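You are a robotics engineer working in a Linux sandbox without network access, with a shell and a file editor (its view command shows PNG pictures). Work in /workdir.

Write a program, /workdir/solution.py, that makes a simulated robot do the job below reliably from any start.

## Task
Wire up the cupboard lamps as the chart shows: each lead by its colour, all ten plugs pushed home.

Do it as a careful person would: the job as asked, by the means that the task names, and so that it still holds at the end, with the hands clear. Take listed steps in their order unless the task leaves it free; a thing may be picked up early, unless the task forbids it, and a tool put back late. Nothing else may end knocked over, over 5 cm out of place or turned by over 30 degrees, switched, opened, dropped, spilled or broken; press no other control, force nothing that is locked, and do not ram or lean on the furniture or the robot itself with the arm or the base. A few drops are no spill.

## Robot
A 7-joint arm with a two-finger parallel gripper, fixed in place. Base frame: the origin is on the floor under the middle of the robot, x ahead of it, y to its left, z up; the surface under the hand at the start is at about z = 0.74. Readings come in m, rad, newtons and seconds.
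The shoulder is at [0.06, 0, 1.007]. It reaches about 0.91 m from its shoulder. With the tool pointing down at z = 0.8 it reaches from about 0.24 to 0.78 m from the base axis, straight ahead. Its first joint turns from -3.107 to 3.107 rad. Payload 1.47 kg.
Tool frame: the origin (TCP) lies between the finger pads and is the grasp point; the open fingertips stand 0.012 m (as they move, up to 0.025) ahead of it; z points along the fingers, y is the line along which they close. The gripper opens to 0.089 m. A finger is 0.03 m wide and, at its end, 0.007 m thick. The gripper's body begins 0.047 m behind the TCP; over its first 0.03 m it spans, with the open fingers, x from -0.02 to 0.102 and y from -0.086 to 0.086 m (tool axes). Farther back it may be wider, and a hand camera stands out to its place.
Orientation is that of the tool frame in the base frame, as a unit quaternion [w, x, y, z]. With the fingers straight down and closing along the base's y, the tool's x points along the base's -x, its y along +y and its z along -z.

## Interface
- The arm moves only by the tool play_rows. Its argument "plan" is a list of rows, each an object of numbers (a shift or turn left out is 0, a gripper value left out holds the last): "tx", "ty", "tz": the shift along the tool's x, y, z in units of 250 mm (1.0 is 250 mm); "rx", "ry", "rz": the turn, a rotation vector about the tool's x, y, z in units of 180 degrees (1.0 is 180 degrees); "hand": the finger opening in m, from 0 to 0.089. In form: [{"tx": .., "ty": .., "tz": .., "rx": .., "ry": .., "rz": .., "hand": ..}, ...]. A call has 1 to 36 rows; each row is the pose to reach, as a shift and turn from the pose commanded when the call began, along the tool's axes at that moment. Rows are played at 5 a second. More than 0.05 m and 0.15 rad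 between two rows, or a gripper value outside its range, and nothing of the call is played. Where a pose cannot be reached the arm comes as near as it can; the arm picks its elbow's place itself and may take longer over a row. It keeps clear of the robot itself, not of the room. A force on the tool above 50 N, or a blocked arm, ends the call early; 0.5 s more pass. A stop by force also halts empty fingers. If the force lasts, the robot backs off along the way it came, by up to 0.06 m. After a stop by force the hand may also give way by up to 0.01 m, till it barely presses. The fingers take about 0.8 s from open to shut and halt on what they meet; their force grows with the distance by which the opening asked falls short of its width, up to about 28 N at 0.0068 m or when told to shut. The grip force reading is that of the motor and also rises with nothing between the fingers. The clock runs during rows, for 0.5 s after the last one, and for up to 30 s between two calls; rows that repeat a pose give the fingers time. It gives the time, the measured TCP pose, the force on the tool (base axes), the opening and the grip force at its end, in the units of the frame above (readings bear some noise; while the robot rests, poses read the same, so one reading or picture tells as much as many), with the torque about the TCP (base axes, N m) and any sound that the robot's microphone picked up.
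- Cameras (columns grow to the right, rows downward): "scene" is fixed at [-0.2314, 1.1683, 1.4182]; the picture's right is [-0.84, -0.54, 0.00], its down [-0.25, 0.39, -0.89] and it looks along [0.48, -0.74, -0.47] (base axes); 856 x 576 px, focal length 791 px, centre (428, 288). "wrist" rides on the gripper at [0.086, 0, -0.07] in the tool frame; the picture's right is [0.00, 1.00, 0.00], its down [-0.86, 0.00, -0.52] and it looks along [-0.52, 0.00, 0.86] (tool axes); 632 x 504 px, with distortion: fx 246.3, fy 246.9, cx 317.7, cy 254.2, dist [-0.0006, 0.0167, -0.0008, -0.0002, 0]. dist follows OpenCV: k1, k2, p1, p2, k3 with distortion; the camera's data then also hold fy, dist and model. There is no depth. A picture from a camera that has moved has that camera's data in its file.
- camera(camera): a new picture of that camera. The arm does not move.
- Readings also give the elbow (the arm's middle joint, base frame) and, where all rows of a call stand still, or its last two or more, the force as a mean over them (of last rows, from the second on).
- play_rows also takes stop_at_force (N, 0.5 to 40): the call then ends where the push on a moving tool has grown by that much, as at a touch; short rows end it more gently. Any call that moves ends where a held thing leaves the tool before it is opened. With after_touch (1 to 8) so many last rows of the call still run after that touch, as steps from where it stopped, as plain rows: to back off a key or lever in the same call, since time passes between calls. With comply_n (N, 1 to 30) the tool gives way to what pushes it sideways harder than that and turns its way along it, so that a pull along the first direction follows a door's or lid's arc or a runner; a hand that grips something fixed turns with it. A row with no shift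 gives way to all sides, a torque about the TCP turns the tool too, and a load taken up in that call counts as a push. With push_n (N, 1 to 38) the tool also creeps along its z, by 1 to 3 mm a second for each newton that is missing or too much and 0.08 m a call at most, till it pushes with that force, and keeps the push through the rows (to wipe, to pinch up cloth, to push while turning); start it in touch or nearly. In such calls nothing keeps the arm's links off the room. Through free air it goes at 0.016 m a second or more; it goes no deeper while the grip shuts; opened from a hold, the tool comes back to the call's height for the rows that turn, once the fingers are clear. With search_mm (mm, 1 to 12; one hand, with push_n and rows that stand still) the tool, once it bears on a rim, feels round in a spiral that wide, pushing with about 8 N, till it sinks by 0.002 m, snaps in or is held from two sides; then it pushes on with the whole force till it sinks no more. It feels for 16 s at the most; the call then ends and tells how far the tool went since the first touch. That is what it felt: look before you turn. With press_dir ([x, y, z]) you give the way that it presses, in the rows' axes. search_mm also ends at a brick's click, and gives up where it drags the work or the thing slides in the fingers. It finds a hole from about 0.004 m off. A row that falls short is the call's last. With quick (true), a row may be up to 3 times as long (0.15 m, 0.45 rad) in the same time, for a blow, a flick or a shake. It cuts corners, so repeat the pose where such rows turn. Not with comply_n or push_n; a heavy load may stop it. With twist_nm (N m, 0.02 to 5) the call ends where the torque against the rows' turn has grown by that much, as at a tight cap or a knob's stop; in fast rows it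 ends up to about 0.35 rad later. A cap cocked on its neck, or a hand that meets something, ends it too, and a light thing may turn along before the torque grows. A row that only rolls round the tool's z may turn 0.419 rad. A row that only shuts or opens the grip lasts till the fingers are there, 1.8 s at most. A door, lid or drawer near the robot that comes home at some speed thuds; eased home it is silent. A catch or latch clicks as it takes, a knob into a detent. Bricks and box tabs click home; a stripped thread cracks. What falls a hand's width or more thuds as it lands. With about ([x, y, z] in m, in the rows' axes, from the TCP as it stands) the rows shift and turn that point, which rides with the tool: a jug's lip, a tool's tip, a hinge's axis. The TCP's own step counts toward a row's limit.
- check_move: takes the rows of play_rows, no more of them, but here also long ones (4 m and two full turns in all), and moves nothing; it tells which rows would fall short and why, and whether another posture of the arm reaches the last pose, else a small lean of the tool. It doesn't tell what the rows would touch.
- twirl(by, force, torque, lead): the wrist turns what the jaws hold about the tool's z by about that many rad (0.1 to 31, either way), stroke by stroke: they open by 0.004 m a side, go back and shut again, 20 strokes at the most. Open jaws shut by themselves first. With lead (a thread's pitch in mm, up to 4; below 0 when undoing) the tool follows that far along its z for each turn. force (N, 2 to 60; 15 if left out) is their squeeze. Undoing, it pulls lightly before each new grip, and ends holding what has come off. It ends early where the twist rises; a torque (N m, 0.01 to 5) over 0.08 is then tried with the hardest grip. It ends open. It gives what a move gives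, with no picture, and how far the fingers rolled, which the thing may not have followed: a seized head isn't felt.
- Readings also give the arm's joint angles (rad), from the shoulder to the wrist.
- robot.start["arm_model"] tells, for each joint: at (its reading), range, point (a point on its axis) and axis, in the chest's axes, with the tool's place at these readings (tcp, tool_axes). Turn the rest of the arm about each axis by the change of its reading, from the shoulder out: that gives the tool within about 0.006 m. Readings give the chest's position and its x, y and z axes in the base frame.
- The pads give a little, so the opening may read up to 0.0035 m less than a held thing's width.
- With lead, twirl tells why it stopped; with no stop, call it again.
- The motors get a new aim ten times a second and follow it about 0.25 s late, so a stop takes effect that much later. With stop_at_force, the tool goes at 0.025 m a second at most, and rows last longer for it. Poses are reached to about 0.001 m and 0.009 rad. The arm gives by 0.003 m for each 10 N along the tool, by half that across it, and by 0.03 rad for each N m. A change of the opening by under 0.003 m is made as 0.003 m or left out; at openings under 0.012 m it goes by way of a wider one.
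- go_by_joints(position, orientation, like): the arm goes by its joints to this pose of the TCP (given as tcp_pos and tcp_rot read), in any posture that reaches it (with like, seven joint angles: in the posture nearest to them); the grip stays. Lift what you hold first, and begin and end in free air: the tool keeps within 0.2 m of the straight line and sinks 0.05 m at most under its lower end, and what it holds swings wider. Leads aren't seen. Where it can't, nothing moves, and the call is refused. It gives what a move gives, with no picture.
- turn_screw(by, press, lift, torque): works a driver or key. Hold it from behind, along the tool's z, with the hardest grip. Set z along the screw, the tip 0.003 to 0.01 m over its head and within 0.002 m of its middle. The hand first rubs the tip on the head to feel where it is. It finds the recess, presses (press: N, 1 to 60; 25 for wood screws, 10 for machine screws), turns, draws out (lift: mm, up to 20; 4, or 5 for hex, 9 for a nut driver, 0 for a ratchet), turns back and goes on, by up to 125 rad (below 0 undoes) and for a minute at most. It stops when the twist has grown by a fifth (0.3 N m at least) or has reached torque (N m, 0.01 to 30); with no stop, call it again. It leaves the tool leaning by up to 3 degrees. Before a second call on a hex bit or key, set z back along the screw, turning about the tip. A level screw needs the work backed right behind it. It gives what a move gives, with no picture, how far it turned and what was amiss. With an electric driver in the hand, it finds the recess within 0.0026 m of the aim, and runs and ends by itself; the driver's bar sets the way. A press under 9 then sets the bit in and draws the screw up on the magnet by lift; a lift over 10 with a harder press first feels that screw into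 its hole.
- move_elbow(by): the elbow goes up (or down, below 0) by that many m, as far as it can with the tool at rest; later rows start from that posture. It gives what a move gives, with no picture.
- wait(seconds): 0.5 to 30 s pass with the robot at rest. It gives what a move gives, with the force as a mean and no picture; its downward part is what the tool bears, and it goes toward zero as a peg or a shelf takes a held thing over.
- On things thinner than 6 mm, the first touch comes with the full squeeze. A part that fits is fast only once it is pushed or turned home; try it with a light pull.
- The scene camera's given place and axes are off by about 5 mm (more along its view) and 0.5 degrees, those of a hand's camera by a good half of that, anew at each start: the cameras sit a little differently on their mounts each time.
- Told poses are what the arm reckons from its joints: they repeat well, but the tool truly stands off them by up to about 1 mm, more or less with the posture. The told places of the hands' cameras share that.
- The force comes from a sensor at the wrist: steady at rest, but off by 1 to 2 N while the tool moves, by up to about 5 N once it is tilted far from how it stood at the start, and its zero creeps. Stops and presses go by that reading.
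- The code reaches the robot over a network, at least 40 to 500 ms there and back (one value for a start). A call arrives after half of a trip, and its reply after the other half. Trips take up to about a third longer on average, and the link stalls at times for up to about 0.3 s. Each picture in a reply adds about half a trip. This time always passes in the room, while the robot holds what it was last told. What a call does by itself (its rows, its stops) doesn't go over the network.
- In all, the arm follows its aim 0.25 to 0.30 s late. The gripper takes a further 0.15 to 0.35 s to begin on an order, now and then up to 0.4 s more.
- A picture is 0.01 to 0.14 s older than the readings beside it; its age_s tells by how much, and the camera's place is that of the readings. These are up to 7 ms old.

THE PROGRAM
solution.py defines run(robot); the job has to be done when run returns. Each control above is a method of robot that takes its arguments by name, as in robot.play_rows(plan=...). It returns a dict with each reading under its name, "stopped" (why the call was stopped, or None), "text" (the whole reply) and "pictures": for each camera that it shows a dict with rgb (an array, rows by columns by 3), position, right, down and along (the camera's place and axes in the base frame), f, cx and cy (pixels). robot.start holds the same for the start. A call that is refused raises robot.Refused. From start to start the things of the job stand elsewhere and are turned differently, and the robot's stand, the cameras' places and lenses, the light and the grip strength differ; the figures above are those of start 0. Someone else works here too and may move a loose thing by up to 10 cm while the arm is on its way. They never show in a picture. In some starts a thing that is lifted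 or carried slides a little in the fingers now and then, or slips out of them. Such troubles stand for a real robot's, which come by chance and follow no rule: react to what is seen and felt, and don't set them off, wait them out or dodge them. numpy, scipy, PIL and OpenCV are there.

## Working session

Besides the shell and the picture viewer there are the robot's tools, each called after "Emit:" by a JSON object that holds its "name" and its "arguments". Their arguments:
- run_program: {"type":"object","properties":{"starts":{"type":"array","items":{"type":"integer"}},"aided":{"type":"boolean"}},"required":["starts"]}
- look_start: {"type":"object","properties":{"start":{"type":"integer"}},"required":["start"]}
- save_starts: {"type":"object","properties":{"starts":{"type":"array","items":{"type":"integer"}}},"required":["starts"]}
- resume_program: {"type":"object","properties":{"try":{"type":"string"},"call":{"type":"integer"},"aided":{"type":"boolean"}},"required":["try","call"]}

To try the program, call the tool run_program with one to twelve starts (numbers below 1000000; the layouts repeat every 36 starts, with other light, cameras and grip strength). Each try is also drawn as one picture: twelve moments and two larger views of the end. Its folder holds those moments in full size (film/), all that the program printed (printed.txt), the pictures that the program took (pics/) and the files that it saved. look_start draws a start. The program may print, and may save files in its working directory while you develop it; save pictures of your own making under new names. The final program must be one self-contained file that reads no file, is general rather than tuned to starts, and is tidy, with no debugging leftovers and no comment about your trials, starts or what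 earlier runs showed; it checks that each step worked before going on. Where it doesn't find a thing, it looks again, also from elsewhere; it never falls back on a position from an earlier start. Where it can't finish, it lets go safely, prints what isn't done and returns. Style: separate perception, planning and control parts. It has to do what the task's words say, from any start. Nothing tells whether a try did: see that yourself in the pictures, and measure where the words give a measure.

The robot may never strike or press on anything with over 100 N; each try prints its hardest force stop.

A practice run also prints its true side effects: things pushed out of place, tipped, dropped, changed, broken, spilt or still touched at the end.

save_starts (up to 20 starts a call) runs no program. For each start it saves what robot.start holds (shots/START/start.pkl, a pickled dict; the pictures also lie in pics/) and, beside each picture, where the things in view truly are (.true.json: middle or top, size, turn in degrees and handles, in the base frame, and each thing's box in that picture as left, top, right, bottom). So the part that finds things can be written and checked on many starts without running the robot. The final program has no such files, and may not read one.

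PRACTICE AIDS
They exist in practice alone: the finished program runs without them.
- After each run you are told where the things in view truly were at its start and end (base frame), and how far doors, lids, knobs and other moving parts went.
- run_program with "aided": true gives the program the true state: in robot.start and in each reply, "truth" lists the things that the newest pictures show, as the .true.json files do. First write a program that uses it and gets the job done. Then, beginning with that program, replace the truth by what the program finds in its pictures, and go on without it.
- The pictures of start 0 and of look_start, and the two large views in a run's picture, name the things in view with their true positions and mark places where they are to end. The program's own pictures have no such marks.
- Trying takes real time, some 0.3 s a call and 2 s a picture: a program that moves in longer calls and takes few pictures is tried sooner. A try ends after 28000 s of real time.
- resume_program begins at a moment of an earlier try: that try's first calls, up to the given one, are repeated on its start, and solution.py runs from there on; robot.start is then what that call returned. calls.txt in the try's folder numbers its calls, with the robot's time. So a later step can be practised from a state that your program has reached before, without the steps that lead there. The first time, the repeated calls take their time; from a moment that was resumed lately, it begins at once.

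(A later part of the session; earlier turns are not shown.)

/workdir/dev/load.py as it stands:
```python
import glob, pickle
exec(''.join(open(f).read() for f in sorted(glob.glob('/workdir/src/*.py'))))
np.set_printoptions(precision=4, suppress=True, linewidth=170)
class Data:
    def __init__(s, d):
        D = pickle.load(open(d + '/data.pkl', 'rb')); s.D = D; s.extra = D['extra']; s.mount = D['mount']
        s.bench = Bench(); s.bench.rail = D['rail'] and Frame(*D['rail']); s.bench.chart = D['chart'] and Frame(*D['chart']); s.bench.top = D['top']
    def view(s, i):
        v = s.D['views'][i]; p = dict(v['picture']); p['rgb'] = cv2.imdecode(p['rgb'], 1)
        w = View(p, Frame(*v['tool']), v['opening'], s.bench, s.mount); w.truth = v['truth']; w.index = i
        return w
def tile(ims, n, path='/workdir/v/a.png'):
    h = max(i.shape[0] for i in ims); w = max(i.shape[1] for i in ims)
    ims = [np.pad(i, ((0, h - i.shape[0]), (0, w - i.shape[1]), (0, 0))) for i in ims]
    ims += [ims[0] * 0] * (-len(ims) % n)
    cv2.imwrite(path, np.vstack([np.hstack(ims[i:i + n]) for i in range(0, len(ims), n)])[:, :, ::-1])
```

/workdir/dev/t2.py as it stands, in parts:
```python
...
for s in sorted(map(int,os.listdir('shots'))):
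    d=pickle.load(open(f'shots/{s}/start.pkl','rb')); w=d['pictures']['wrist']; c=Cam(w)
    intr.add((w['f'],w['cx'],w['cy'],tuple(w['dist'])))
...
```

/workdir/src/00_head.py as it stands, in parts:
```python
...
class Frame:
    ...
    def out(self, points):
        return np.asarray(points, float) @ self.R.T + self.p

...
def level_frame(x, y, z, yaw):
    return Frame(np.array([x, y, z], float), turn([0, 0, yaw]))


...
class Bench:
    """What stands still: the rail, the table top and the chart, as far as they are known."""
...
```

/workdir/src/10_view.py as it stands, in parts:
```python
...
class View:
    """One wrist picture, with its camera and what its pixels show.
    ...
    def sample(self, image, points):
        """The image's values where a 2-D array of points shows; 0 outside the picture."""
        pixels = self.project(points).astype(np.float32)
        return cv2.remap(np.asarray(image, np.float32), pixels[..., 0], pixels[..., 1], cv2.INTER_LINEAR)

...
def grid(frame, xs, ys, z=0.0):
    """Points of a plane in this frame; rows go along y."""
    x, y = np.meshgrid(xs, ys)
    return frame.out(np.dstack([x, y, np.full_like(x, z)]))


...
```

Emit:
{"name": "run_program", "arguments": {"starts": [0,5,21], "aided": true}}

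```text
start 0: the program ran to its end; ended at 1508 s after 928 calls; force stops 0; side effects: none; picture: runs/011_start0/film.png
truly, at the start (base frame, m): black lead middle [0.28, 0.359, 0.745]; black plug middle [0.32, 0.453, 0.747], turned -113.0 degrees; black plug middle [0.24, 0.266, 0.746], turned 156.0 degrees; grey lead middle [0.288, 0.427, 0.743]; grey plug middle [0.254, 0.523, 0.746], turned -63.0 degrees; grey plug middle [0.321, 0.33, 0.746], turned 133.0 degrees; red lead middle [0.345, 0.051, 0.743]; red plug middle [0.325, 0.161, 0.746], turned -99.0 degrees; red plug middle [0.357, -0.06, 0.746], turned -80.0 degrees; yellow lead middle [0.376, 0.033, 0.743]; yellow plug middle [0.374, 0.219, 0.746], turned -171.0 degrees; yellow plug middle [0.375, -0.154, 0.746], turned -131.0 degrees; blue lead middle [0.622, 0.186, 0.742]; blue plug middle [0.677, 0.452, 0.746], turned -180.0 degrees; blue plug middle [0.567, -0.08, 0.746], turned -153.0 degrees; wiring chart middle [0.735, 0.169, 0.873], turned -100.0 degrees
truly, at the end (base frame, m): black lead middle [0.36, 0.443, 0.769]; black plug middle [0.413, 0.491, 0.776], turned 127.0 degrees; black plug middle [0.415, 0.406, 0.776], turned 162.0 degrees; grey lead middle [0.36, 0.313, 0.768]; grey plug middle [0.414, 0.356, 0.776], turned -107.0 degrees; grey plug middle [0.415, 0.271, 0.776], turned 178.0 degrees; red lead middle [0.356, 0.104, 0.771]; red plug middle [0.411, 0.051, 0.777], turned 172.0 degrees; red plug middle [0.416, 0.156, 0.776], turned 24.0 degrees; yellow lead middle [0.341, 0.073, 0.757]; yellow plug middle [0.416, 0.191, 0.776], turned -164.0 degrees; yellow plug middle [0.416, -0.049, 0.777], turned -13.0 degrees; blue lead middle [0.622, 0.186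, 0.742]; blue plug middle [0.677, 0.452, 0.746], turned -180.0 degrees; blue plug middle [0.567, -0.08, 0.746], turned -153.0 degrees
Trying again: the black lead could not be moved on.
Trying again: the black plug is not where it was.
Trying again: the plug did not go in.
Trying again: the red lead could not be moved on.
Trying again: the plug did not go in.
Trying again: the plug did not go in.
Trying again: the black lead could not be moved on.
Trying again: the black plug is not where it was.
Trying again: the black plug is not where it was.
Trying again: the black plug is not where it was.
Trying again: the black plug is not where it was.
Trying again: the black plug is not where it was.
Trying again: the black plug is not where it was.
Trying again: the black plug is not where it was.
Trying again: the black plug is not where it was.
Trying again: the black plug is not where it was.
Trying again: the black plug is not where it was.
Trying again: the black plug is not where it was.
Trying again: the black plug is not where it was.
Trying again: the black plug is not where it was.
Trying again: the black plug is not where it was.
Trying again: the black plug is not where it was.
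Trying again: the black plug is not where it was.
Trying again: the black plug is not where it was.
Trying again: the black plug is not where it was.
Trying again: the black plug is not where it was.
Trying again: the black plug is not where it was.
Trying again: the black plug is not where it was.
Trying again: the black plug is not where it was.
Trying again: the black plug is not where it was.
Trying again: the black plug is not where it was.
Trying again: the black plug is not where it was.
Trying again: the black plug is not where it was.
Trying again: the black plug is not where it was.

start 5: the program ran to its end; ended at 1507 s after 1015 calls; force stops 7, the hardest at 92 N; side effects: pel blue lead a on the floor; pel blue lead b on the floor; lamp chart on the floor; lamp chart is still touched; picture: runs/011_start5/film.png
truly, at the start (base frame, m): black lead middle [0.579, 0.491, 0.743]; black plug middle [0.57, 0.593, 0.746], turned -84.0 degrees; black plug middle [0.588, 0.39, 0.746], turned -84.0 degrees; grey lead middle [0.475, 0.368, 0.743]; grey plug middle [0.507, 0.464, 0.746], turned -109.0 degrees; grey plug middle [0.442, 0.271, 0.746], turned -111.0 degrees; red lead middle [0.53, 0.153, 0.743]; red plug middle [0.528, 0.265, 0.746], turned -95.0 degrees; red plug middle [0.531, 0.041, 0.746], turned -90.0 degrees; yellow lead middle [0.505, 0.156, 0.743]; yellow plug middle [0.505, 0.343, 0.746], turned -174.0 degrees; yellow plug middle [0.506, -0.031, 0.746], turned -160.0 degrees; blue lead middle [0.795, 0.208, 0.743]; blue plug middle [0.757, 0.477, 0.746], turned -119.0 degrees; blue plug middle [0.836, -0.058, 0.746], turned -67.0 degrees
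truly, at the end (base frame, m): black lead middle [0.56, 0.449, 0.771]; black plug middle [0.615, 0.491, 0.776], turned 92.0 degrees; black plug middle [0.616, 0.406, 0.776], turned -84.0 degrees; grey lead middle [0.561, 0.314, 0.767]; grey plug middle [0.615, 0.271, 0.776], turned 172.0 degrees; grey plug middle [0.615, 0.356, 0.776], turned 155.0 degrees; red lead middle [0.558, 0.104, 0.767]; red plug middle [0.616, 0.156, 0.776], turned -129.0 degrees; red plug middle [0.616, 0.051, 0.776], turned -13.0 degrees; yellow lead middle [0.537, 0.076, 0.756]; yellow plug middle [0.614, 0.191, 0.776], turned -117.0 degrees; yellow plug middle [0.613, -0.048, 0.775], turned -91.0 degrees
Trying again: the yellow lead could not be moved on.
Trying again: the blue lead could not be moved on.
Trying again: the yellow plug is out of reach.
Trying again: the yellow plug is not where it was.
Trying again: the chart was not found.
Trying again: the chart was not found.
Trying again: the chart was not found.
Trying again: the chart was not found.
Trying again: the chart was not found.
Trying again: the chart was not found.
Trying again: the chart was not found.
Trying again: the chart was not found.
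Trying again: the chart was not found.
Trying again: the chart was not found.
Trying again: the chart was not found.
Trying again: the chart was not found.
Trying again: the chart was not found.
Trying again: the chart was not found.
Trying again: the chart was not found.
Trying again: the chart was not found.
Trying again: the chart was not found.
Trying again: the chart was not found.
Trying again: the chart was not found.
Trying again: the chart was not found.
Trying again: the chart was not found.
Trying again: the chart was not found.
Trying again: the chart was not found.
Trying again: the chart was not found.
Trying again: the chart was not found.
Trying again: the chart was not found.
Trying again: the chart was not found.
Trying again: the chart was not found.
Trying again: the chart was not found.

start 21: the program ran to its end; ended at 1736 s after 1131 calls; force stops 0; side effects: none; picture: runs/011_start21/film.png
truly, at the start (base frame, m): black lead middle [0.438, 0.47, 0.743]; black plug middle [0.442, 0.572, 0.746], turned -91.0 degrees; black plug middle [0.433, 0.369, 0.746], turned -91.0 degrees; grey lead middle [0.5, 0.514, 0.743]; grey plug middle [0.494, 0.615, 0.746], turned -87.0 degrees; grey plug middle [0.505, 0.412, 0.746], turned -90.0 degrees; red lead middle [0.384, 0.143, 0.743]; red plug middle [0.345, 0.248, 0.746], turned 166.0 degrees; red plug middle [0.415, 0.036, 0.746], turned 89.0 degrees; yellow lead middle [0.426, -0.02, 0.743]; yellow plug middle [0.483, 0.158, 0.746], turned 148.0 degrees; yellow plug middle [0.365, -0.197, 0.746], turned 156.0 degrees; blue lead middle [0.692, 0.244, 0.742]; blue plug middle [0.701, 0.516, 0.746], turned -170.0 degrees; blue plug middle [0.682, -0.027, 0.746],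 turned -143.0 degrees; wiring chart middle [0.828, 0.078, 0.873], turned -85.0 degrees
truly, at the end (base frame, m): black lead middle [0.461, 0.448, 0.769]; black plug middle [0.515, 0.406, 0.776], turned -158.0 degrees; black plug middle [0.515, 0.491, 0.776], turned 14.0 degrees; grey lead middle [0.461, 0.314, 0.768]; grey plug middle [0.516, 0.356, 0.776], turned -159.0 degrees; grey plug middle [0.516, 0.271, 0.776], turned 16.0 degrees; red lead middle [0.458, 0.104, 0.767]; red plug middle [0.516, 0.156, 0.776], turned -83.0 degrees; red plug middle [0.515, 0.051, 0.776], turned -16.0 degrees; yellow lead middle [0.434, 0.071, 0.757]; yellow plug middle [0.515, -0.049, 0.776], turned 90.0 degrees; yellow plug middle [0.509, 0.19, 0.773], turned 93.0 degrees; blue lead middle [0.411, 0.042, 0.755]; blue plug middle [0.516, -0.149, 0.776], turned 90.0 degrees; blue plug middle [0.516, 0.226, 0.776], turned 70.0 degrees; wiring chart middle [0.828, 0.078, 0.873], turned -85.0 degrees
Trying again: the yellow lead could not be moved on.
Trying again: the plug did not go in.
Trying again: the yellow lead could not be moved on.
Trying again: no plug can be taken.
Trying again: no plug can be taken.
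Trying again: no plug can be taken.
Trying again: no plug can be taken.
Trying again: no plug can be taken.
Trying again: no plug can be taken.
Trying again: no plug can be taken.
Trying again: no plug can be taken.
Trying again: no plug can be taken.
Trying again: no plug can be taken.
Trying again: no plug can be taken.
Trying again: no plug can be taken.
Trying again: no plug can be taken.
Trying again: no plug can be taken.
Trying again: no plug can be taken.
Trying again: no plug can be taken.
Trying again: no plug can be taken.
Trying again: no plug can be taken.
Trying again: no plug can be taken.
Trying again: no plug can be taken.
Trying again: no plug can be taken.
Trying again: no plug can be taken.
Trying again: no plug can be taken.
Trying again: no plug can be taken.
Trying again: no plug can be taken.
Trying again: no plug can be taken.
Trying again: no plug can be taken.
Trying again: no plug can be taken.
```

```bash
cd /workdir; grep -v 'find_plugs' runs/011_start5/log.txt | awk '/take blue/{f=1} f' | head -42 | cut -c1-330
```

```text
> take blue F([0.8368, -0.0575, 0.7468] ypr[-92.0, 0.0, 1.0]) m0.87 -> None
  #310 view 87
> plan_lay blue F([0.501, -0.2726, 0.7464] ypr[-99.0, 0.0, 0.0]) -> [[F([0.8207, -0.0517, 0.863] ypr[-92.0, 0.0, -166.0]), F([0.7412, 0.1241, 1.4086] ypr[0.0, -74.0, 180.0])], [F([0.4797, -0.2963, 1.4086] ypr[0.0, -74.0, 180.0]), F([0.4797, -0.2963, 1.315] ypr[0.0, -74.0, 180.0]), F([0.5936, 0.2262, 0.8405] ypr[0.0, 0.0, 180.0])
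  #311 play 33 {'stop_at_force': 12.0} t 574.1 [0.7406, 0.1242, 1.4081] F [0.1, -0.2, -2.2] w 0.0135 q [0.2, 0.2, -0.0, 1.2, -0.5, 0.5, 0.5] 
  #312 play 36  t 582.0 [0.486, -0.2864, 1.408] F [0.1, -0.3, -2.2] w 0.0133 q [0.3, -0.6, -0.8, 1.8, 0.4, 0.6, -0.8] 
  #313 play 5  t 583.6 [0.4798, -0.2965, 1.4078] F [0.2, 0.0, -2.3] w 0.0133 q [0.3, -0.6, -0.8, 1.7, 0.4, 0.7, -0.8] 
  #314 play 9  t 586.1 [0.4799, -0.2962, 1.3149] F [0.6, 0.1, 0.1] w 0.0133 q [0.3, -0.7, -0.8, 2.1, 0.4, 0.5, -0.9] 
  #315 play 36  t 592.2 [0.5267, -0.0711, 1.1553] F [-0.1, -0.1, 3.2] w 0.0133 q [-0.1, -0.5, -0.0, 2.4, 0.0, 0.5, -0.2] ['stops so far: 1, the hardest at 63 N', 'stopped in row 28: the force on the tool passed its limit at 63 N (the readings are from after the stop); the commanded pose is now the measured one']
! lay_out  SETBACK the blue lead could not be moved on
! step  SETBACK the blue lead could not be moved on
  #316 play 11 {'stop_at_force': 4} t 593.1 [0.5265, -0.07, 1.156] F [-0.1, 0.3, 2.2] w 0.0133 q [-0.1, -0.5, -0.0, 2.4, 0.0, 0.5, -0.2] ['stops so far: 1, the hardest at 63 N', "stopped in row 1: the force on the tool changed by as much as was asked; the commanded pose now lies on the row's line, as far along as the tool got"]
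  #317 play 2  t 594.1 [0.5273, -0.0697, 1.1557] F [0.3, 0.1, 1.2] w 0.0133 q [-0.1, -0.5, -0.0, 2.4, 0.0, 0.5, -0.2] ['stops so far: 1, the hardest at 63 N']
  #318 play 1  t 595.3 [0.5272, -0.0696, 1.1559] F [0.0, 0.1, 1.0] w 0.0221 q [-0.1, -0.5, -0.0, 2.4, 0.0, 0.5, -0.2] ['stops so far: 1, the hardest at 63 N']
  #319 play 5  t 597.0 [0.488, -0.0653, 1.1955] F [0.2, 0.5, 1.2] w 0.0221 q [-0.1, -0.7, -0.0, 2.3, 0.0, 0.7, -0.2] ['stops so far: 1, the hardest at 63 N']
  #320 play 9  t 598.3 [0.4926, -0.0866, 1.165] F [-0.5, 0.3, 3.3] w 0.0221 q [-0.2, -0.5, -0.0, 2.2, -0.0, 0.9, -0.2] ['stops so far: 2, the hardest at 71 N', 'stopped in row 4: the force on the tool passed its limit at 71 N (the readings are from after the stop); the commanded pose is now the measured one']
  #321 go_b 0  t 599.5 [0.5116, -0.0428, 1.1498] F [1.0, -1.1, -3.8] w 0.0221 q [-0.1, -0.4, -0.0, 2.1, -0.0, 1.0, -0.1] ['stops so far: 3, the hardest at 71 N', 'stopped: the force on the tool passed its limit at 64 N (the readings are from after the stop); the commanded pose is now the measured one']
  #322 go_b 0  t 601.6 [0.5038, 0.0901, 0.9602] F [0.2, -0.2, -0.4] w 0.0221 q [0.2, -0.0, 0.0, 2.1, 0.0, 1.1, 0.2] ['stops so far: 3, the hardest at 71 N']
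  #323 view 88
  #324 go_b 0  t 603.9 [0.5034, 0.3209, 0.9591] F [0.0, -0.2, -0.2] w 0.0221 q [0.6, 0.3, 0.0, 1.7, -0.0, 1.1, 0.6] ['stops so far: 3, the hardest at 71 N']
  #325 view 89
  #326 go_b 0  t 606.0 [0.5233, 0.5505, 0.9403] F [0.1, 0.0, -0.2] w 0.0221 q [0.9, 0.9, 0.0, 0.9, -0.2, 1.2, 1.0] ['stops so far: 3, the hardest at 71 N']
  #327 view 90
  #328 go_b 0  t 612.5 [0.5469, -0.0337, 0.8928] F [2.7, 19.8, 17.4] w 0.0221 q [-0.0, 0.2, 0.0, 2.1, -0.2, 0.9, 0.0] ['stops so far: 4, the hardest at 92 N', 'stopped: the force on the tool passed its limit at 92 N (the readings are from after the stop); the commanded pose is now the measured one']
  #329 go_b 0  t 613.5 [0.5356, -0.0548, 0.9305] F [4.6, 19.4, 16.0] w 0.0221 q [-0.1, 0.1, -0.0, 2.1, -0.1, 1.0, -0.1] ['stops so far: 4, the hardest at 92 N']
  #330 play 4  t 614.6 [0.5432, -0.0463, 0.9056] F [-0.3, 0.7, 1.1] w 0.0221 q [-0.0, 0.1, 0.0, 2.1, -0.2, 1.0, 0.0] ['stops so far: 5, the hardest at 92 N', 'stopped in row 3: the force on the tool passed its limit at 60 N (the readings are from after the stop); the commanded pose is now the measured one']
  #331 play 5  t 616.3 [0.595, -0.0267, 0.8816] F [2.2, 3.7, 2.7] w 0.0221 q [-0.0, 0.3, -0.0, 2.0, -0.1, 0.8, 0.0] ['stops so far: 6, the hardest at 92 N', 'stopped in row 4: the force on the tool passed its limit at 58 N (the readings are from after the stop); the commanded pose is now the measured one']
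! take yellow F([0.616, -0.0652, 0.7464] ypr[0.0, 0.0, 0.0]) m0.56 SETBACK the yellow plug is out of reach
! step  SETBACK the yellow plug is out of reach
  #332 play 2  t 617.3 [0.5949, -0.0255, 0.8819] F [1.8, 3.5, 1.9] w 0.0221 q [-0.0, 0.3, 0.0, 2.0, -0.1, 0.8, 0.0] ['stops so far: 6, the hardest at 92 N']
  #333 play 1  t 618.2 [0.5949, -0.0255, 0.8819] F [1.8, 3.5, 1.9] w 0.0221 q [-0.0, 0.3, 0.0, 2.0, -0.1, 0.8, 0.0] ['stops so far: 6, the hardest at 92 N']
  #334 play 5  t 619.8 [0.5893, -0.0221, 0.9348] F [0.6, 1.1, -0.3] w 0.0221 q [-0.0, 0.2, 0.0, 2.0, -0.1, 0.9, -0.0] ['stops so far: 6, the hardest at 92 N']
  #335 play 6  t 621.4 [0.5292, -0.1039, 0.9804] F [0.5, 2.2, 2.0] w 0.0221 q [-0.1, 0.0, -0.1, 2.0, -0.1, 1.1, -0.2] ['stops so far: 7, the hardest at 92 N', 'stopped in row 5: the force on the tool passed its limit at 55 N (the readings are from after the stop); the commanded pose is now the measured one']
  #336 go_b 0  t 622.8 [0.5037, 0.0908, 0.9599] F [0.1, -0.4, -0.2] w 0.0221 q [0.1, -0.0, 0.1, 2.1, 0.0, 1.1, 0.2] ['heard: thud', 'stops so far: 7, the hardest at 92 N']
  #337 view 91
  #338 go_b 0  t 625.3 [0.504, 0.3191, 0.9604] F [-0.1, -0.2, -0.4] w 0.0221 q [0.6, 0.3, 0.0, 1.7, -0.0, 1.1, 0.6] ['stops so far: 7, the hardest at 92 N']
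  #339 view 92
  #340 go_b 0  t 628.0 [0.5235, 0.5509, 0.9409] F [0.2, -0.2, -0.2] w 0.0221 q [0.9, 0.9, 0.0, 0.9, -0.2, 1.2, 1.0] ['stops so far: 7, the hardest at 92 N']
  #341 view 93
  #342 go_b 0  t 634.1 [0.5306, -0.0577, 0.8645] F [0.1, -0.1, -0.2] w 0.0221 q [-0.1, 0.1, -0.0, 2.2, 0.0, 0.8, -0.1] ['stops so far: 7, the hardest at 92 N']
  #343 play 3  t 636.2 [0.5296, -0.0586, 0.8463] F [0.1, -0.1, -0.2] w 0.0221 q [-0.1, 0.2, -0.0, 2.2, 0.0, 0.8, -0.1] ['stops so far: 7, the hardest at 92 N']
  #344 view 94
! _recognise  SETBACK the yellow plug is not where it was
```

View /workdir/runs/011_start5/film.png

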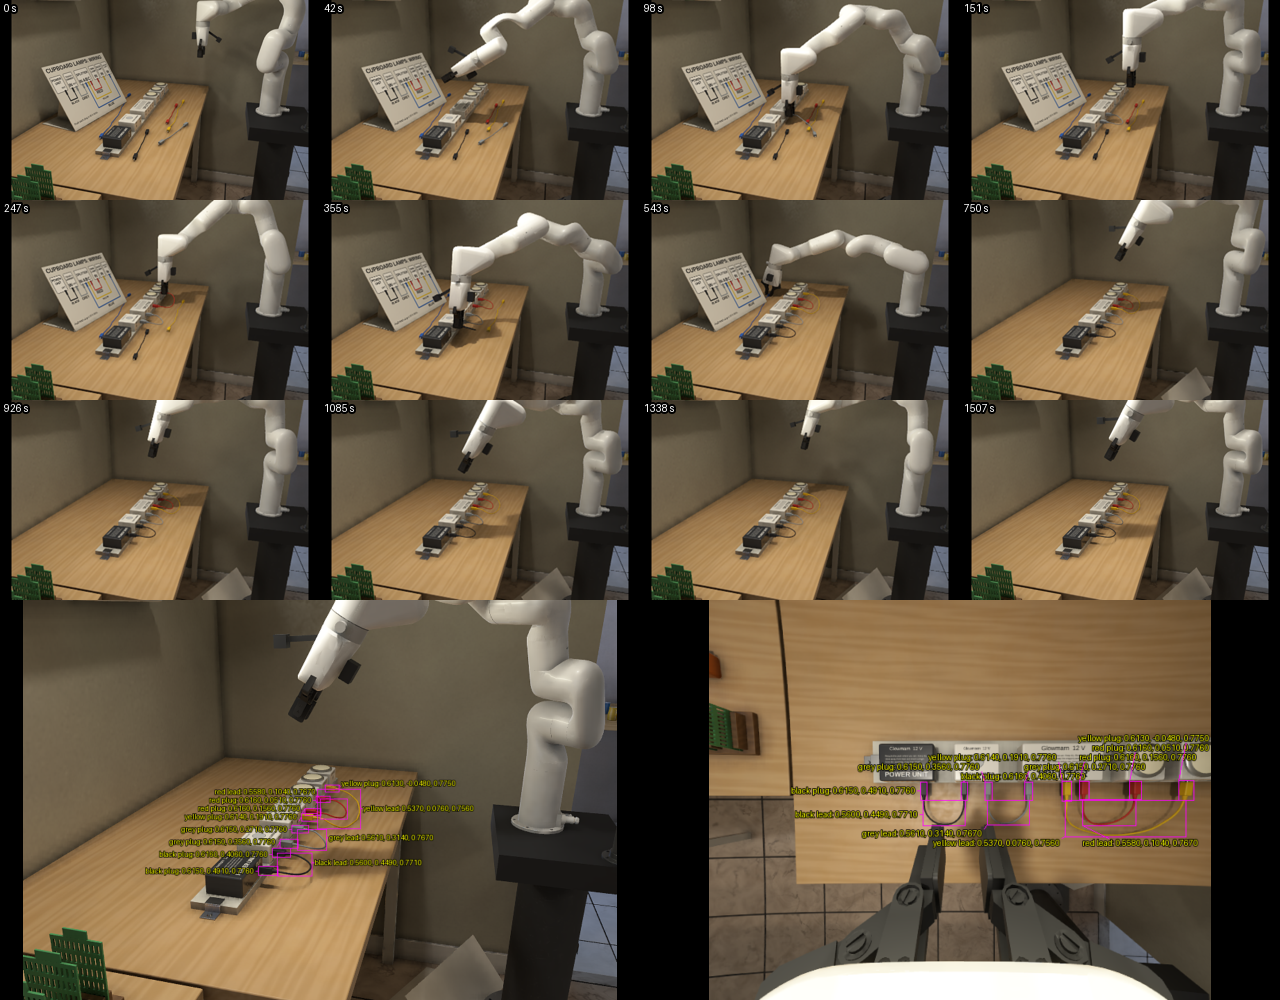

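```bash
cd /workdir && tail -qn1 runs/011_start*/log.txt; cat > /tmp/a.py <<'E'
exec(open('/workdir/dev/load.py').read())
D=Data(f'/workdir/runs/011_start5')
tile([cv2.resize(D.view(i).rgb,None,fx=0.67,fy=0.67,interpolation=cv2.INTER_AREA) for i in (85,86,87,88,89,91)],3)
for i in (87,88,89,90,91):
    print(i,[(t['name'],t['centre']) for t in D.D['views'][i]['truth'] if 'blue' in t['name'] or 'chart' in t['name']])
E
python3 /tmp/a.py
```

```text
real 1720.2681 cpu 161.0809
real 2025.3563 cpu 226.3273
real 3036.8546 cpu 173.186
87 [('blue lead', [0.794, 0.202, 0.748]), ('blue plug', [0.758, 0.47, 0.746]), ('blue plug', [0.825, -0.058, 0.789]), ('wiring chart', [0.943, 0.234, 0.873])]
88 [('blue lead', [0.471, -0.047, 0.862]), ('blue plug', [0.345, -0.026, 0.662]), ('blue plug', [0.57, -0.049, 0.858]), ('wiring chart', [0.417, -0.136, 0.819])]
89 [('blue lead', [0.47, -0.046, 0.862]), ('blue plug', [0.346, -0.026, 0.662]), ('blue plug', [0.564, -0.04, 0.859])]
90 [('blue lead', [0.47, -0.046, 0.862]), ('blue plug', [0.345, -0.024, 0.662]), ('blue plug', [0.57, -0.037, 0.859])]
91 [('blue lead', [0.221, 0.005, 0.055]), ('blue plug', [0.3, 0.011, 0.009]), ('blue plug', [0.267, 0.113, 0.016])]
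```

View /workdir/v/a.png

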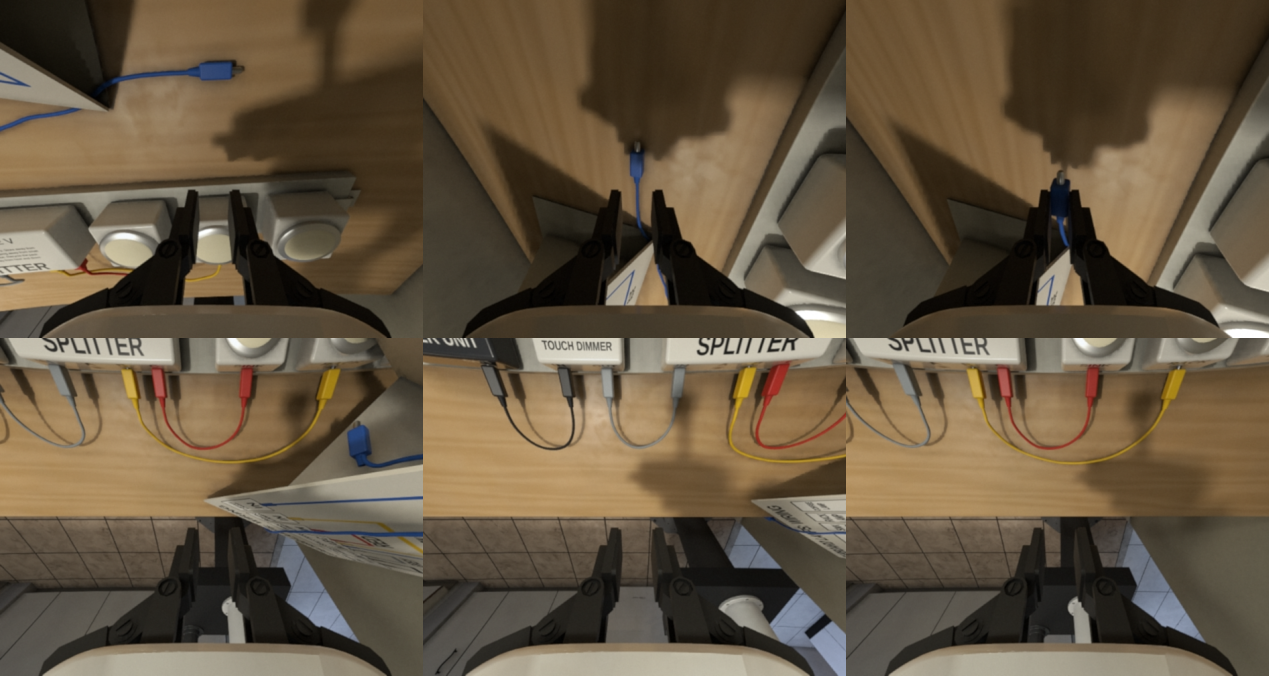

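```bash
cd /workdir && cat > /tmp/a.py <<'E'
import json,glob,numpy as np,collections
L=collections.defaultdict(dict)
for d in glob.glob('shots/*'):
    s=int(d.split('/')[1])
    for f in glob.glob(d+'/pics/*.true.json'):
        J=json.load(open(f)); J=J if isinstance(J,list) else J.get('things',J.get('truth'))
        for t in J:
            c=t.get('centre') or t.get('middle')
            if 'chart' in t['name']: L[s%36]['chart']=(c,t.get('yaw'))
            if t['name']=='blue lead': L[s%36]['lead']=c; ex=t
            if t['name']=='blue plug': L[s%36].setdefault('plugs',set()).add(tuple(np.round(c,2)))
print(ex)
for k in range(36):
    l=L[k]; P=sorted(l.get('plugs',[]),key=lambda p:p[1])
    if 'chart' not in l or not P: print(k,l); continue
    c,yaw=l['chart']; a=np.radians(yaw); ux=np.array([np.cos(a),np.sin(a)]); uy=np.array([-ux[1],ux[0]])
    foot=np.array(c[:2])-0.095*uy
    A=np.array(P[0][:2]); B=np.array(P[-1][:2])
    if np.linalg.norm(A-B)<0.2: B=2*np.array(l['lead'][:2])-A
    pts=A+np.linspace(-0.04,1.04,200)[:,None]*(B-A); x=(pts-foot)@ux; y=(pts-foot)@uy
    gap=np.maximum(np.abs(x)-0.21,-y)
    print(k,'gap %.3f'%gap.min(),'at x %.2f'%x[gap.argmin()],A.round(2),B.round(2),np.round(c,2),yaw)
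E
python3 /tmp/a.py
```

```text
{'name': 'blue lead', 'centre': [0.628, 0.19, 0.742], 'corners': [[0.608, 0.439, 0.746], [0.649, -0.059, 0.746], [0.649, -0.059, 0.746], [0.608, 0.439, 0.746]], 'top_z': 0.746, 'box': [294, 279, 383, 350]}
0 gap 0.009 at x -0.22 [ 0.57 -0.08] [0.68 0.45] [0.74 0.17 0.87] -100.0
1 {'lead': [0.702, 0.264, 0.742], 'plugs': {(np.float64(0.68), np.float64(0.54), np.float64(0.75)), (np.float64(0.72), np.float64(-0.01), np.float64(0.75))}}
2 {'lead': [0.648, 0.296, 0.742], 'plugs': {(np.float64(0.61), np.float64(0.56), np.float64(0.75)), (np.float64(0.69), np.float64(0.03), np.float64(0.75))}}
3 {'lead': [0.669, 0.225, 0.742], 'plugs': {(np.float64(0.67), np.float64(0.5), np.float64(0.75)), (np.float64(0.66), np.float64(-0.05), np.float64(0.75))}}
4 {'lead': [0.559, 0.204, 0.742], 'plugs': {(np.float64(0.56), np.float64(-0.07), np.float64(0.75)), (np.float64(0.55), np.float64(0.48), np.float64(0.75))}}
5 {'lead': [0.795, 0.208, 0.743], 'plugs': {(np.float64(0.76), np.float64(0.48), np.float64(0.75)), (np.float64(0.84), np.float64(-0.06), np.float64(0.75))}}
6 {'lead': [0.592, 0.255, 0.742], 'plugs': {(np.float64(0.57), np.float64(0.52), np.float64(0.75)), (np.float64(0.62), np.float64(-0.02), np.float64(0.75))}}
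7 {'lead': [0.782, 0.164, 0.742], 'plugs': {(np.float64(0.8), np.float64(0.44), np.float64(0.75)), (np.float64(0.77), np.float64(-0.11), np.float64(0.75))}}
8 {'lead': [0.712, 0.154, 0.742], 'plugs': {(np.float64(0.69), np.float64(-0.12), np.float64(0.75)), (np.float64(0.73), np.float64(0.42), np.float64(0.75))}}
9 {'lead': [0.782, 0.083, 0.742], 'plugs': {(np.float64(0.81), np.float64(-0.19), np.float64(0.75)), (np.float64(0.76), np.float64(0.35), np.float64(0.75))}}
10 gap 0.061 at x 0.27 [ 0.6  -0.08] [0.61 0.47] [0.79 0.2  0.87] -97.0
11 {'lead': [0.744, 0.155, 0.742], 'plugs': {(np.float64(0.76), np.float64(0.43), np.float64(0.75))}}
12 gap 0.046 at x -0.26 [ 0.66 -0.15] [0.65 0.39] [0.84 0.11 0.87] -79.0
13 {'lead': [0.609, 0.063, 0.742], 'plugs': {(np.float64(0.6), np.float64(0.33), np.float64(0.75)), (np.float64(0.62), np.float64(-0.21), np.float64(0.75))}}
14 gap 0.038 at x 0.25 [ 0.73 -0.19] [0.71 0.35] [0.88 0.24 0.87] -95.0
15 gap 0.023 at x -0.23 [ 0.63 -0.1 ] [0.68 0.44] [0.81 0.22 0.87] -87.0
16 {'lead': [0.693, 0.286, 0.742], 'plugs': {(np.float64(0.66), np.float64(0.56), np.float64(0.75)), (np.float64(0.73), np.float64(0.02), np.float64(0.75))}}
17 {'lead': [0.764, 0.275, 0.742], 'plugs': {(np.float64(0.73), np.float64(0.55), np.float64(0.75)), (np.float64(0.8), np.float64(0.01), np.float64(0.75))}}
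18 {'lead': [0.736, 0.236, 0.742], 'plugs': {(np.float64(0.71), np.float64(0.51), np.float64(0.75)), (np.float64(0.76), np.float64(-0.04), np.float64(0.75))}}
19 gap 0.038 at x -0.25 [ 0.55 -0.08] [0.64 0.46] [0.77 0.17 0.87] -88.0
20 gap 0.034 at x 0.24 [ 0.58 -0.1 ] [0.57 0.45] [0.74 0.36 0.87] -99.0
21 gap 0.021 at x -0.23 [ 0.68 -0.03] [0.7  0.52] [0.83 0.08 0.87] -85.0
22 {'lead': [0.766, 0.174, 0.742], 'plugs': {(np.float64(0.78), np.float64(-0.1), np.float64(0.75)), (np.float64(0.75), np.float64(0.45), np.float64(0.75)), (np.float64(0.75), np.float64(0.44), np.float64(0.75))}}
23 {'lead': [0.656, 0.339, 0.742], 'plugs': {(np.float64(0.65), np.float64(0.61), np.float64(0.75)), (np.float64(0.66), np.float64(0.07), np.float64(0.75))}}
24 gap -0.018 at x -0.19 [ 0.6  -0.07] [0.68 0.46] [0.76 0.21 0.87] -85.0
25 {'lead': [0.7, 0.293, 0.742], 'plugs': {(np.float64(0.73), np.float64(0.02), np.float64(0.75)), (np.float64(0.67), np.float64(0.56), np.float64(0.75))}}
26 {'lead': [0.733, 0.167, 0.742], 'plugs': {(np.float64(0.76), np.float64(0.44), np.float64(0.75)), (np.float64(0.7), np.float64(-0.1), np.float64(0.75))}}
27 gap 0.027 at x -0.24 [0.62 0.06] [0.66 0.6 ] [0.78 0.33 0.87] -91.0
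28 gap 0.060 at x 0.22 [0.71 0.04] [0.68 0.58] [0.86 0.24 0.87] -88.0
29 {'lead': [0.68, 0.218, 0.742], 'plugs': {(np.float64(0.66), np.float64(0.49), np.float64(0.75)), (np.float64(0.7), np.float64(-0.05), np.float64(0.75))}}
30 {'lead': [0.713, 0.2, 0.742], 'plugs': {(np.float64(0.72), np.float64(0.47), np.float64(0.75)), (np.float64(0.71), np.float64(-0.07), np.float64(0.75))}}
31 {'lead': [0.677, 0.251, 0.742], 'plugs': {(np.float64(0.65), np.float64(0.52), np.float64(0.75)), (np.float64(0.7), np.float64(-0.02), np.float64(0.75))}}
32 gap -0.024 at x 0.19 [ 0.72 -0.09] [0.62 0.44] [0.78 0.3  0.87] -99.0
33 {'lead': [0.767, 0.111, 0.742], 'plugs': {(np.float64(0.75), np.float64(0.38), np.float64(0.75)), (np.float64(0.79), np.float64(-0.16), np.float64(0.75))}}
34 {'lead': [0.628, 0.19, 0.742], 'plugs': {(np.float64(0.65), np.float64(-0.08), np.float64(0.75)), (np.float64(0.61), np.float64(0.46), np.float64(0.75))}}
35 {'lead': [0.612, 0.2, 0.742], 'plugs': {(np.float64(0.64), np.float64(-0.07), np.float64(0.75)), (np.float64(0.59), np.float64(0.47), np.float64(0.75))}}
```

```bash
cd /workdir && cat > /tmp/a.py <<'E'
exec(open('/workdir/dev/load.py').read())
import json,os
ims=[]
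for s in range(36):
    S=pickle.load(open(f'shots/{s}/start.pkl','rb')); pic=S['pictures']['scene']
    J=[t for f in glob.glob(f'shots/{s}/pics/*.true.json') for t in (lambda J:J if isinstance(J,list) else J.get('things',J.get('truth')))(json.load(open(f)))]
    c=[t for t in J if t['name']=='blue lead'][0]['centre']
    v=View(pic,None,0,Bench(),np.zeros(6))
    f=level_frame(c[0],c[1],0.742,-np.pi/2)
    im=v.sample(v.rgb,grid(f,np.arange(-0.32,0.32,0.002),np.arange(0.13,-0.07,-0.002))).astype(np.uint8).copy()
    im=np.clip(im*(150/np.median(im[...,0])),0,255).astype(np.uint8)
    cv2.putText(im,str(s),(2,14),0,0.5,(255,0,0),2); ims.append(im)
tile(ims,4)
E
python3 /tmp/a.py
```

```text
(no output)
```

View /workdir/v/a.png

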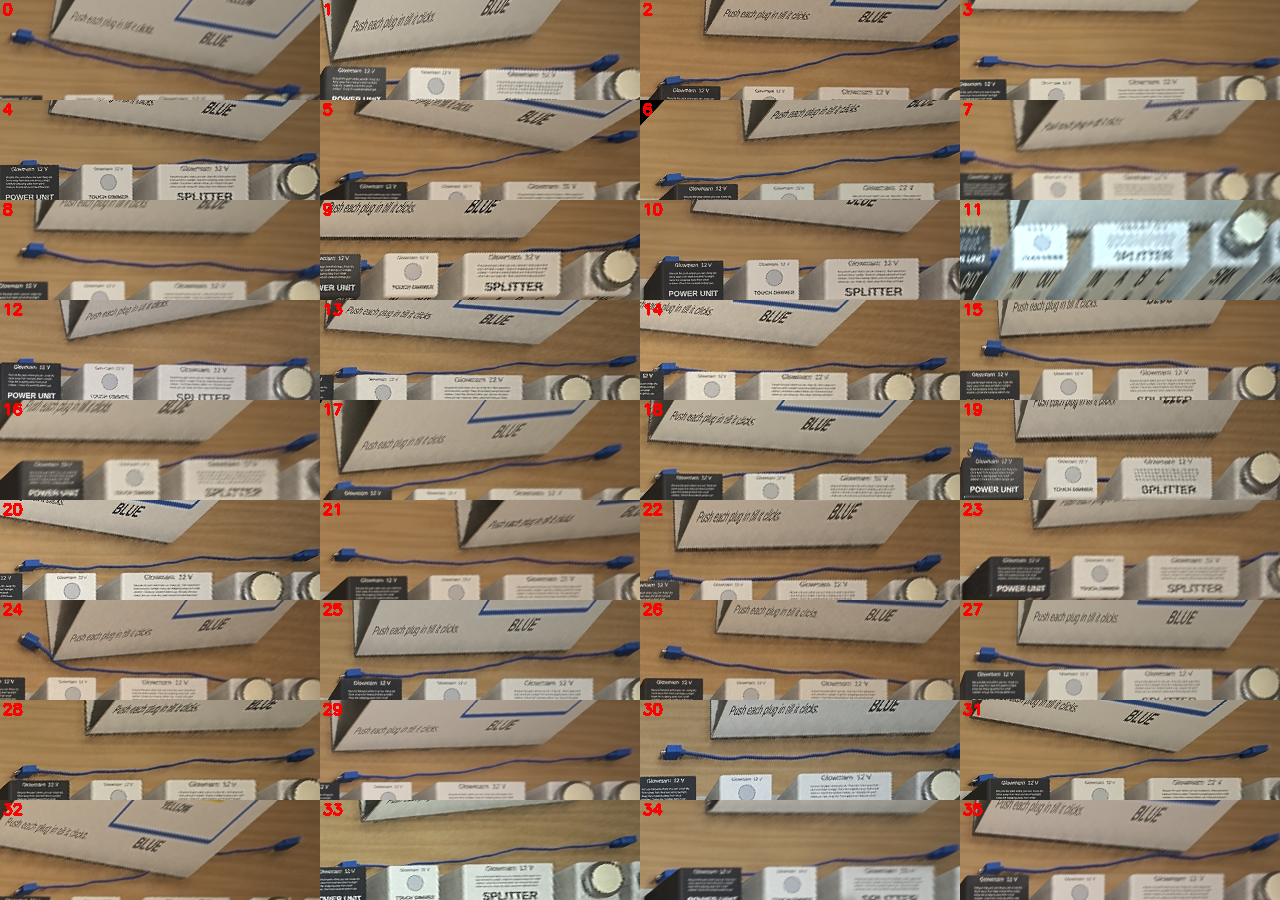

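```bash
cd /workdir && cat > dev/lg.py <<'E'
#!/usr/bin/env python3
"""lg.py RUN [from to]: compact log view; without range only the traced lines"""
import sys,re
L=open(f'/workdir/runs/{sys.argv[1]}/log.txt').read().split('\n')
def short(l):
    l=re.sub(r"'stops so far[^']*',? ?",'',l); l=l.replace('the force on the tool changed by as much as was asked','force').replace("; the commanded pose now lies on the row's line, as far along as the tool got",' (line)').replace("{'stop_at_force': ",'{').replace(', ',',').replace('.0,',',').replace('.0]',']').replace('0.','.')
    return l[:260]
if len(sys.argv)>2:
    a,b=int(sys.argv[2]),int(sys.argv[3]); n=0
    for l in L:
        m=re.match(r'  #(\d+)',l)
        if m: n=int(m.group(1))
        if a<=n<=b and 'find_plugs' not in l and not l.startswith('! step'): print(short(l))
else:
    n=0; out=''
    for l in L:
        m=re.match(r'  #(\d+)',l)
        if m: n=int(m.group(1))
        if l.startswith('> take'): out+=f"\n#{n} {l.split()[2]}"
        elif l.startswith('> _probe'): out+=' p%.1f'%(1000*float(l.split()[-1]))
        elif l.startswith('> _push'): out+=' push '+l.split('->')[-1]
        elif l.startswith('! step') or l.startswith('! _guard'): out+=f" !#{n} "+l.split('SETBACK')[-1]
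        elif l.startswith(('real','Trace','  File','*')) : out+='\n'+l
        if 'stopped' in l and 'passed its limit' in l: out+=f' HARD#{n}'
        if 'out of reach,' in l: out+=f' OOR#{n}'
    print(out[:3500])
E
chmod +x dev/lg.py; dev/lg.py 011_start0 | cut -c1-250; dev/lg.py 011_start21 | cut -c1-250;  dev/lg.py 011_start5 | cut -c1-250
```

```text
#48 grey p3.2 push  True
#78 grey p1.8 p0.6 p1.0 p0.6 p3.0 push  True
#114 black p0.3 p0.3 p1.7 p0.9 p0.3 p-0.2 p0.5 push  False !#139  the black lead could not be moved on !#156  the black plug is not where it was
#176 red p1.3 p1.7 p3.2 push  True
#211 red p3.0 push  False !#225  the plug did not go in
#247 red p0.6 p1.2 p1.3 p1.3 p1.5 p0.4 p0.9 p0.5 p0.6 p0.7 p2.4 push  False !#277  the red lead could not be moved on
#301 black p3.7 push  True
#333 black p3.3 push  False !#347  the plug did not go in
#367 black p1.5 p0.1 p1.5 p1.1 p0.2 p0.1 p-0.1 p0.5 p1.2 p0.1 p1.2 !#399  the plug did not go in
#419 black p2.8 push  False !#429  the black lead could not be moved on !#446  the black plug is not where it was !#462  the black plug is not where it was !#478  the black plug is not where it was !#494  the black plug is not where it was
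#514 yellow p1.0 p1.2 p3.3 push  True
#549 yellow p3.4 push  True !#572  the black plug is not where it was !#588  the black plug is not where it was !#604  the black plug is not where it was !#620  the black plug is not where it was !#636  the black plug is not where it was !#652  the b
real 1720.2681 cpu 161.0809

#50 grey p3.3 push  True
#80 grey p3.4 push  True
#108 black p3.5 push  True
#138 black p3.1 push  True
#165 red p0.8 p1.0 p1.6 p2.4 push  True
#202 red p3.3 push  True
#230 yellow p2.7 push  False !#244  the yellow lead could not be moved on
#266 yellow p3.5 push  True
#297 yellow p0.9 p0.8 p0.8 p0.9 p0.8 p2.7 push  False !#321  the plug did not go in
#341 yellow p2.8 push  False !#351  the yellow lead could not be moved on
#387 blue p3.3 push  True
#420 blue p3.4 push  True !#452  no plug can be taken !#477  no plug can be taken !#502  no plug can be taken !#527  no plug can be taken !#552  no plug can be taken !#577  no plug can be taken !#602  no plug can be taken !#627  no plug can be taken 
real 2025.3563 cpu 226.3273

#46 grey p3.3 push  True
#76 grey p3.4 push  True
#103 red p0.6 p1.3 p3.5 push  True
#138 red p4.0 push  True
#166 black p1.1 p3.1 push  True
#199 black p2.7 push  True
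#227 yellow p0.6 p0.6 p2.2 push  True
#262 yellow p2.8 push  False !#272  the yellow lead could not be moved on
#309 blue HARD#315 !#315  the blue lead could not be moved on HARD#320 HARD#321 HARD#328 HARD#330 HARD#331 !#331  the yellow plug is out of reach HARD#335 !#344  the yellow plug is not where it was !#367  the chart was not found !#390  the chart was 
real 3036.8546 cpu 173.186
```

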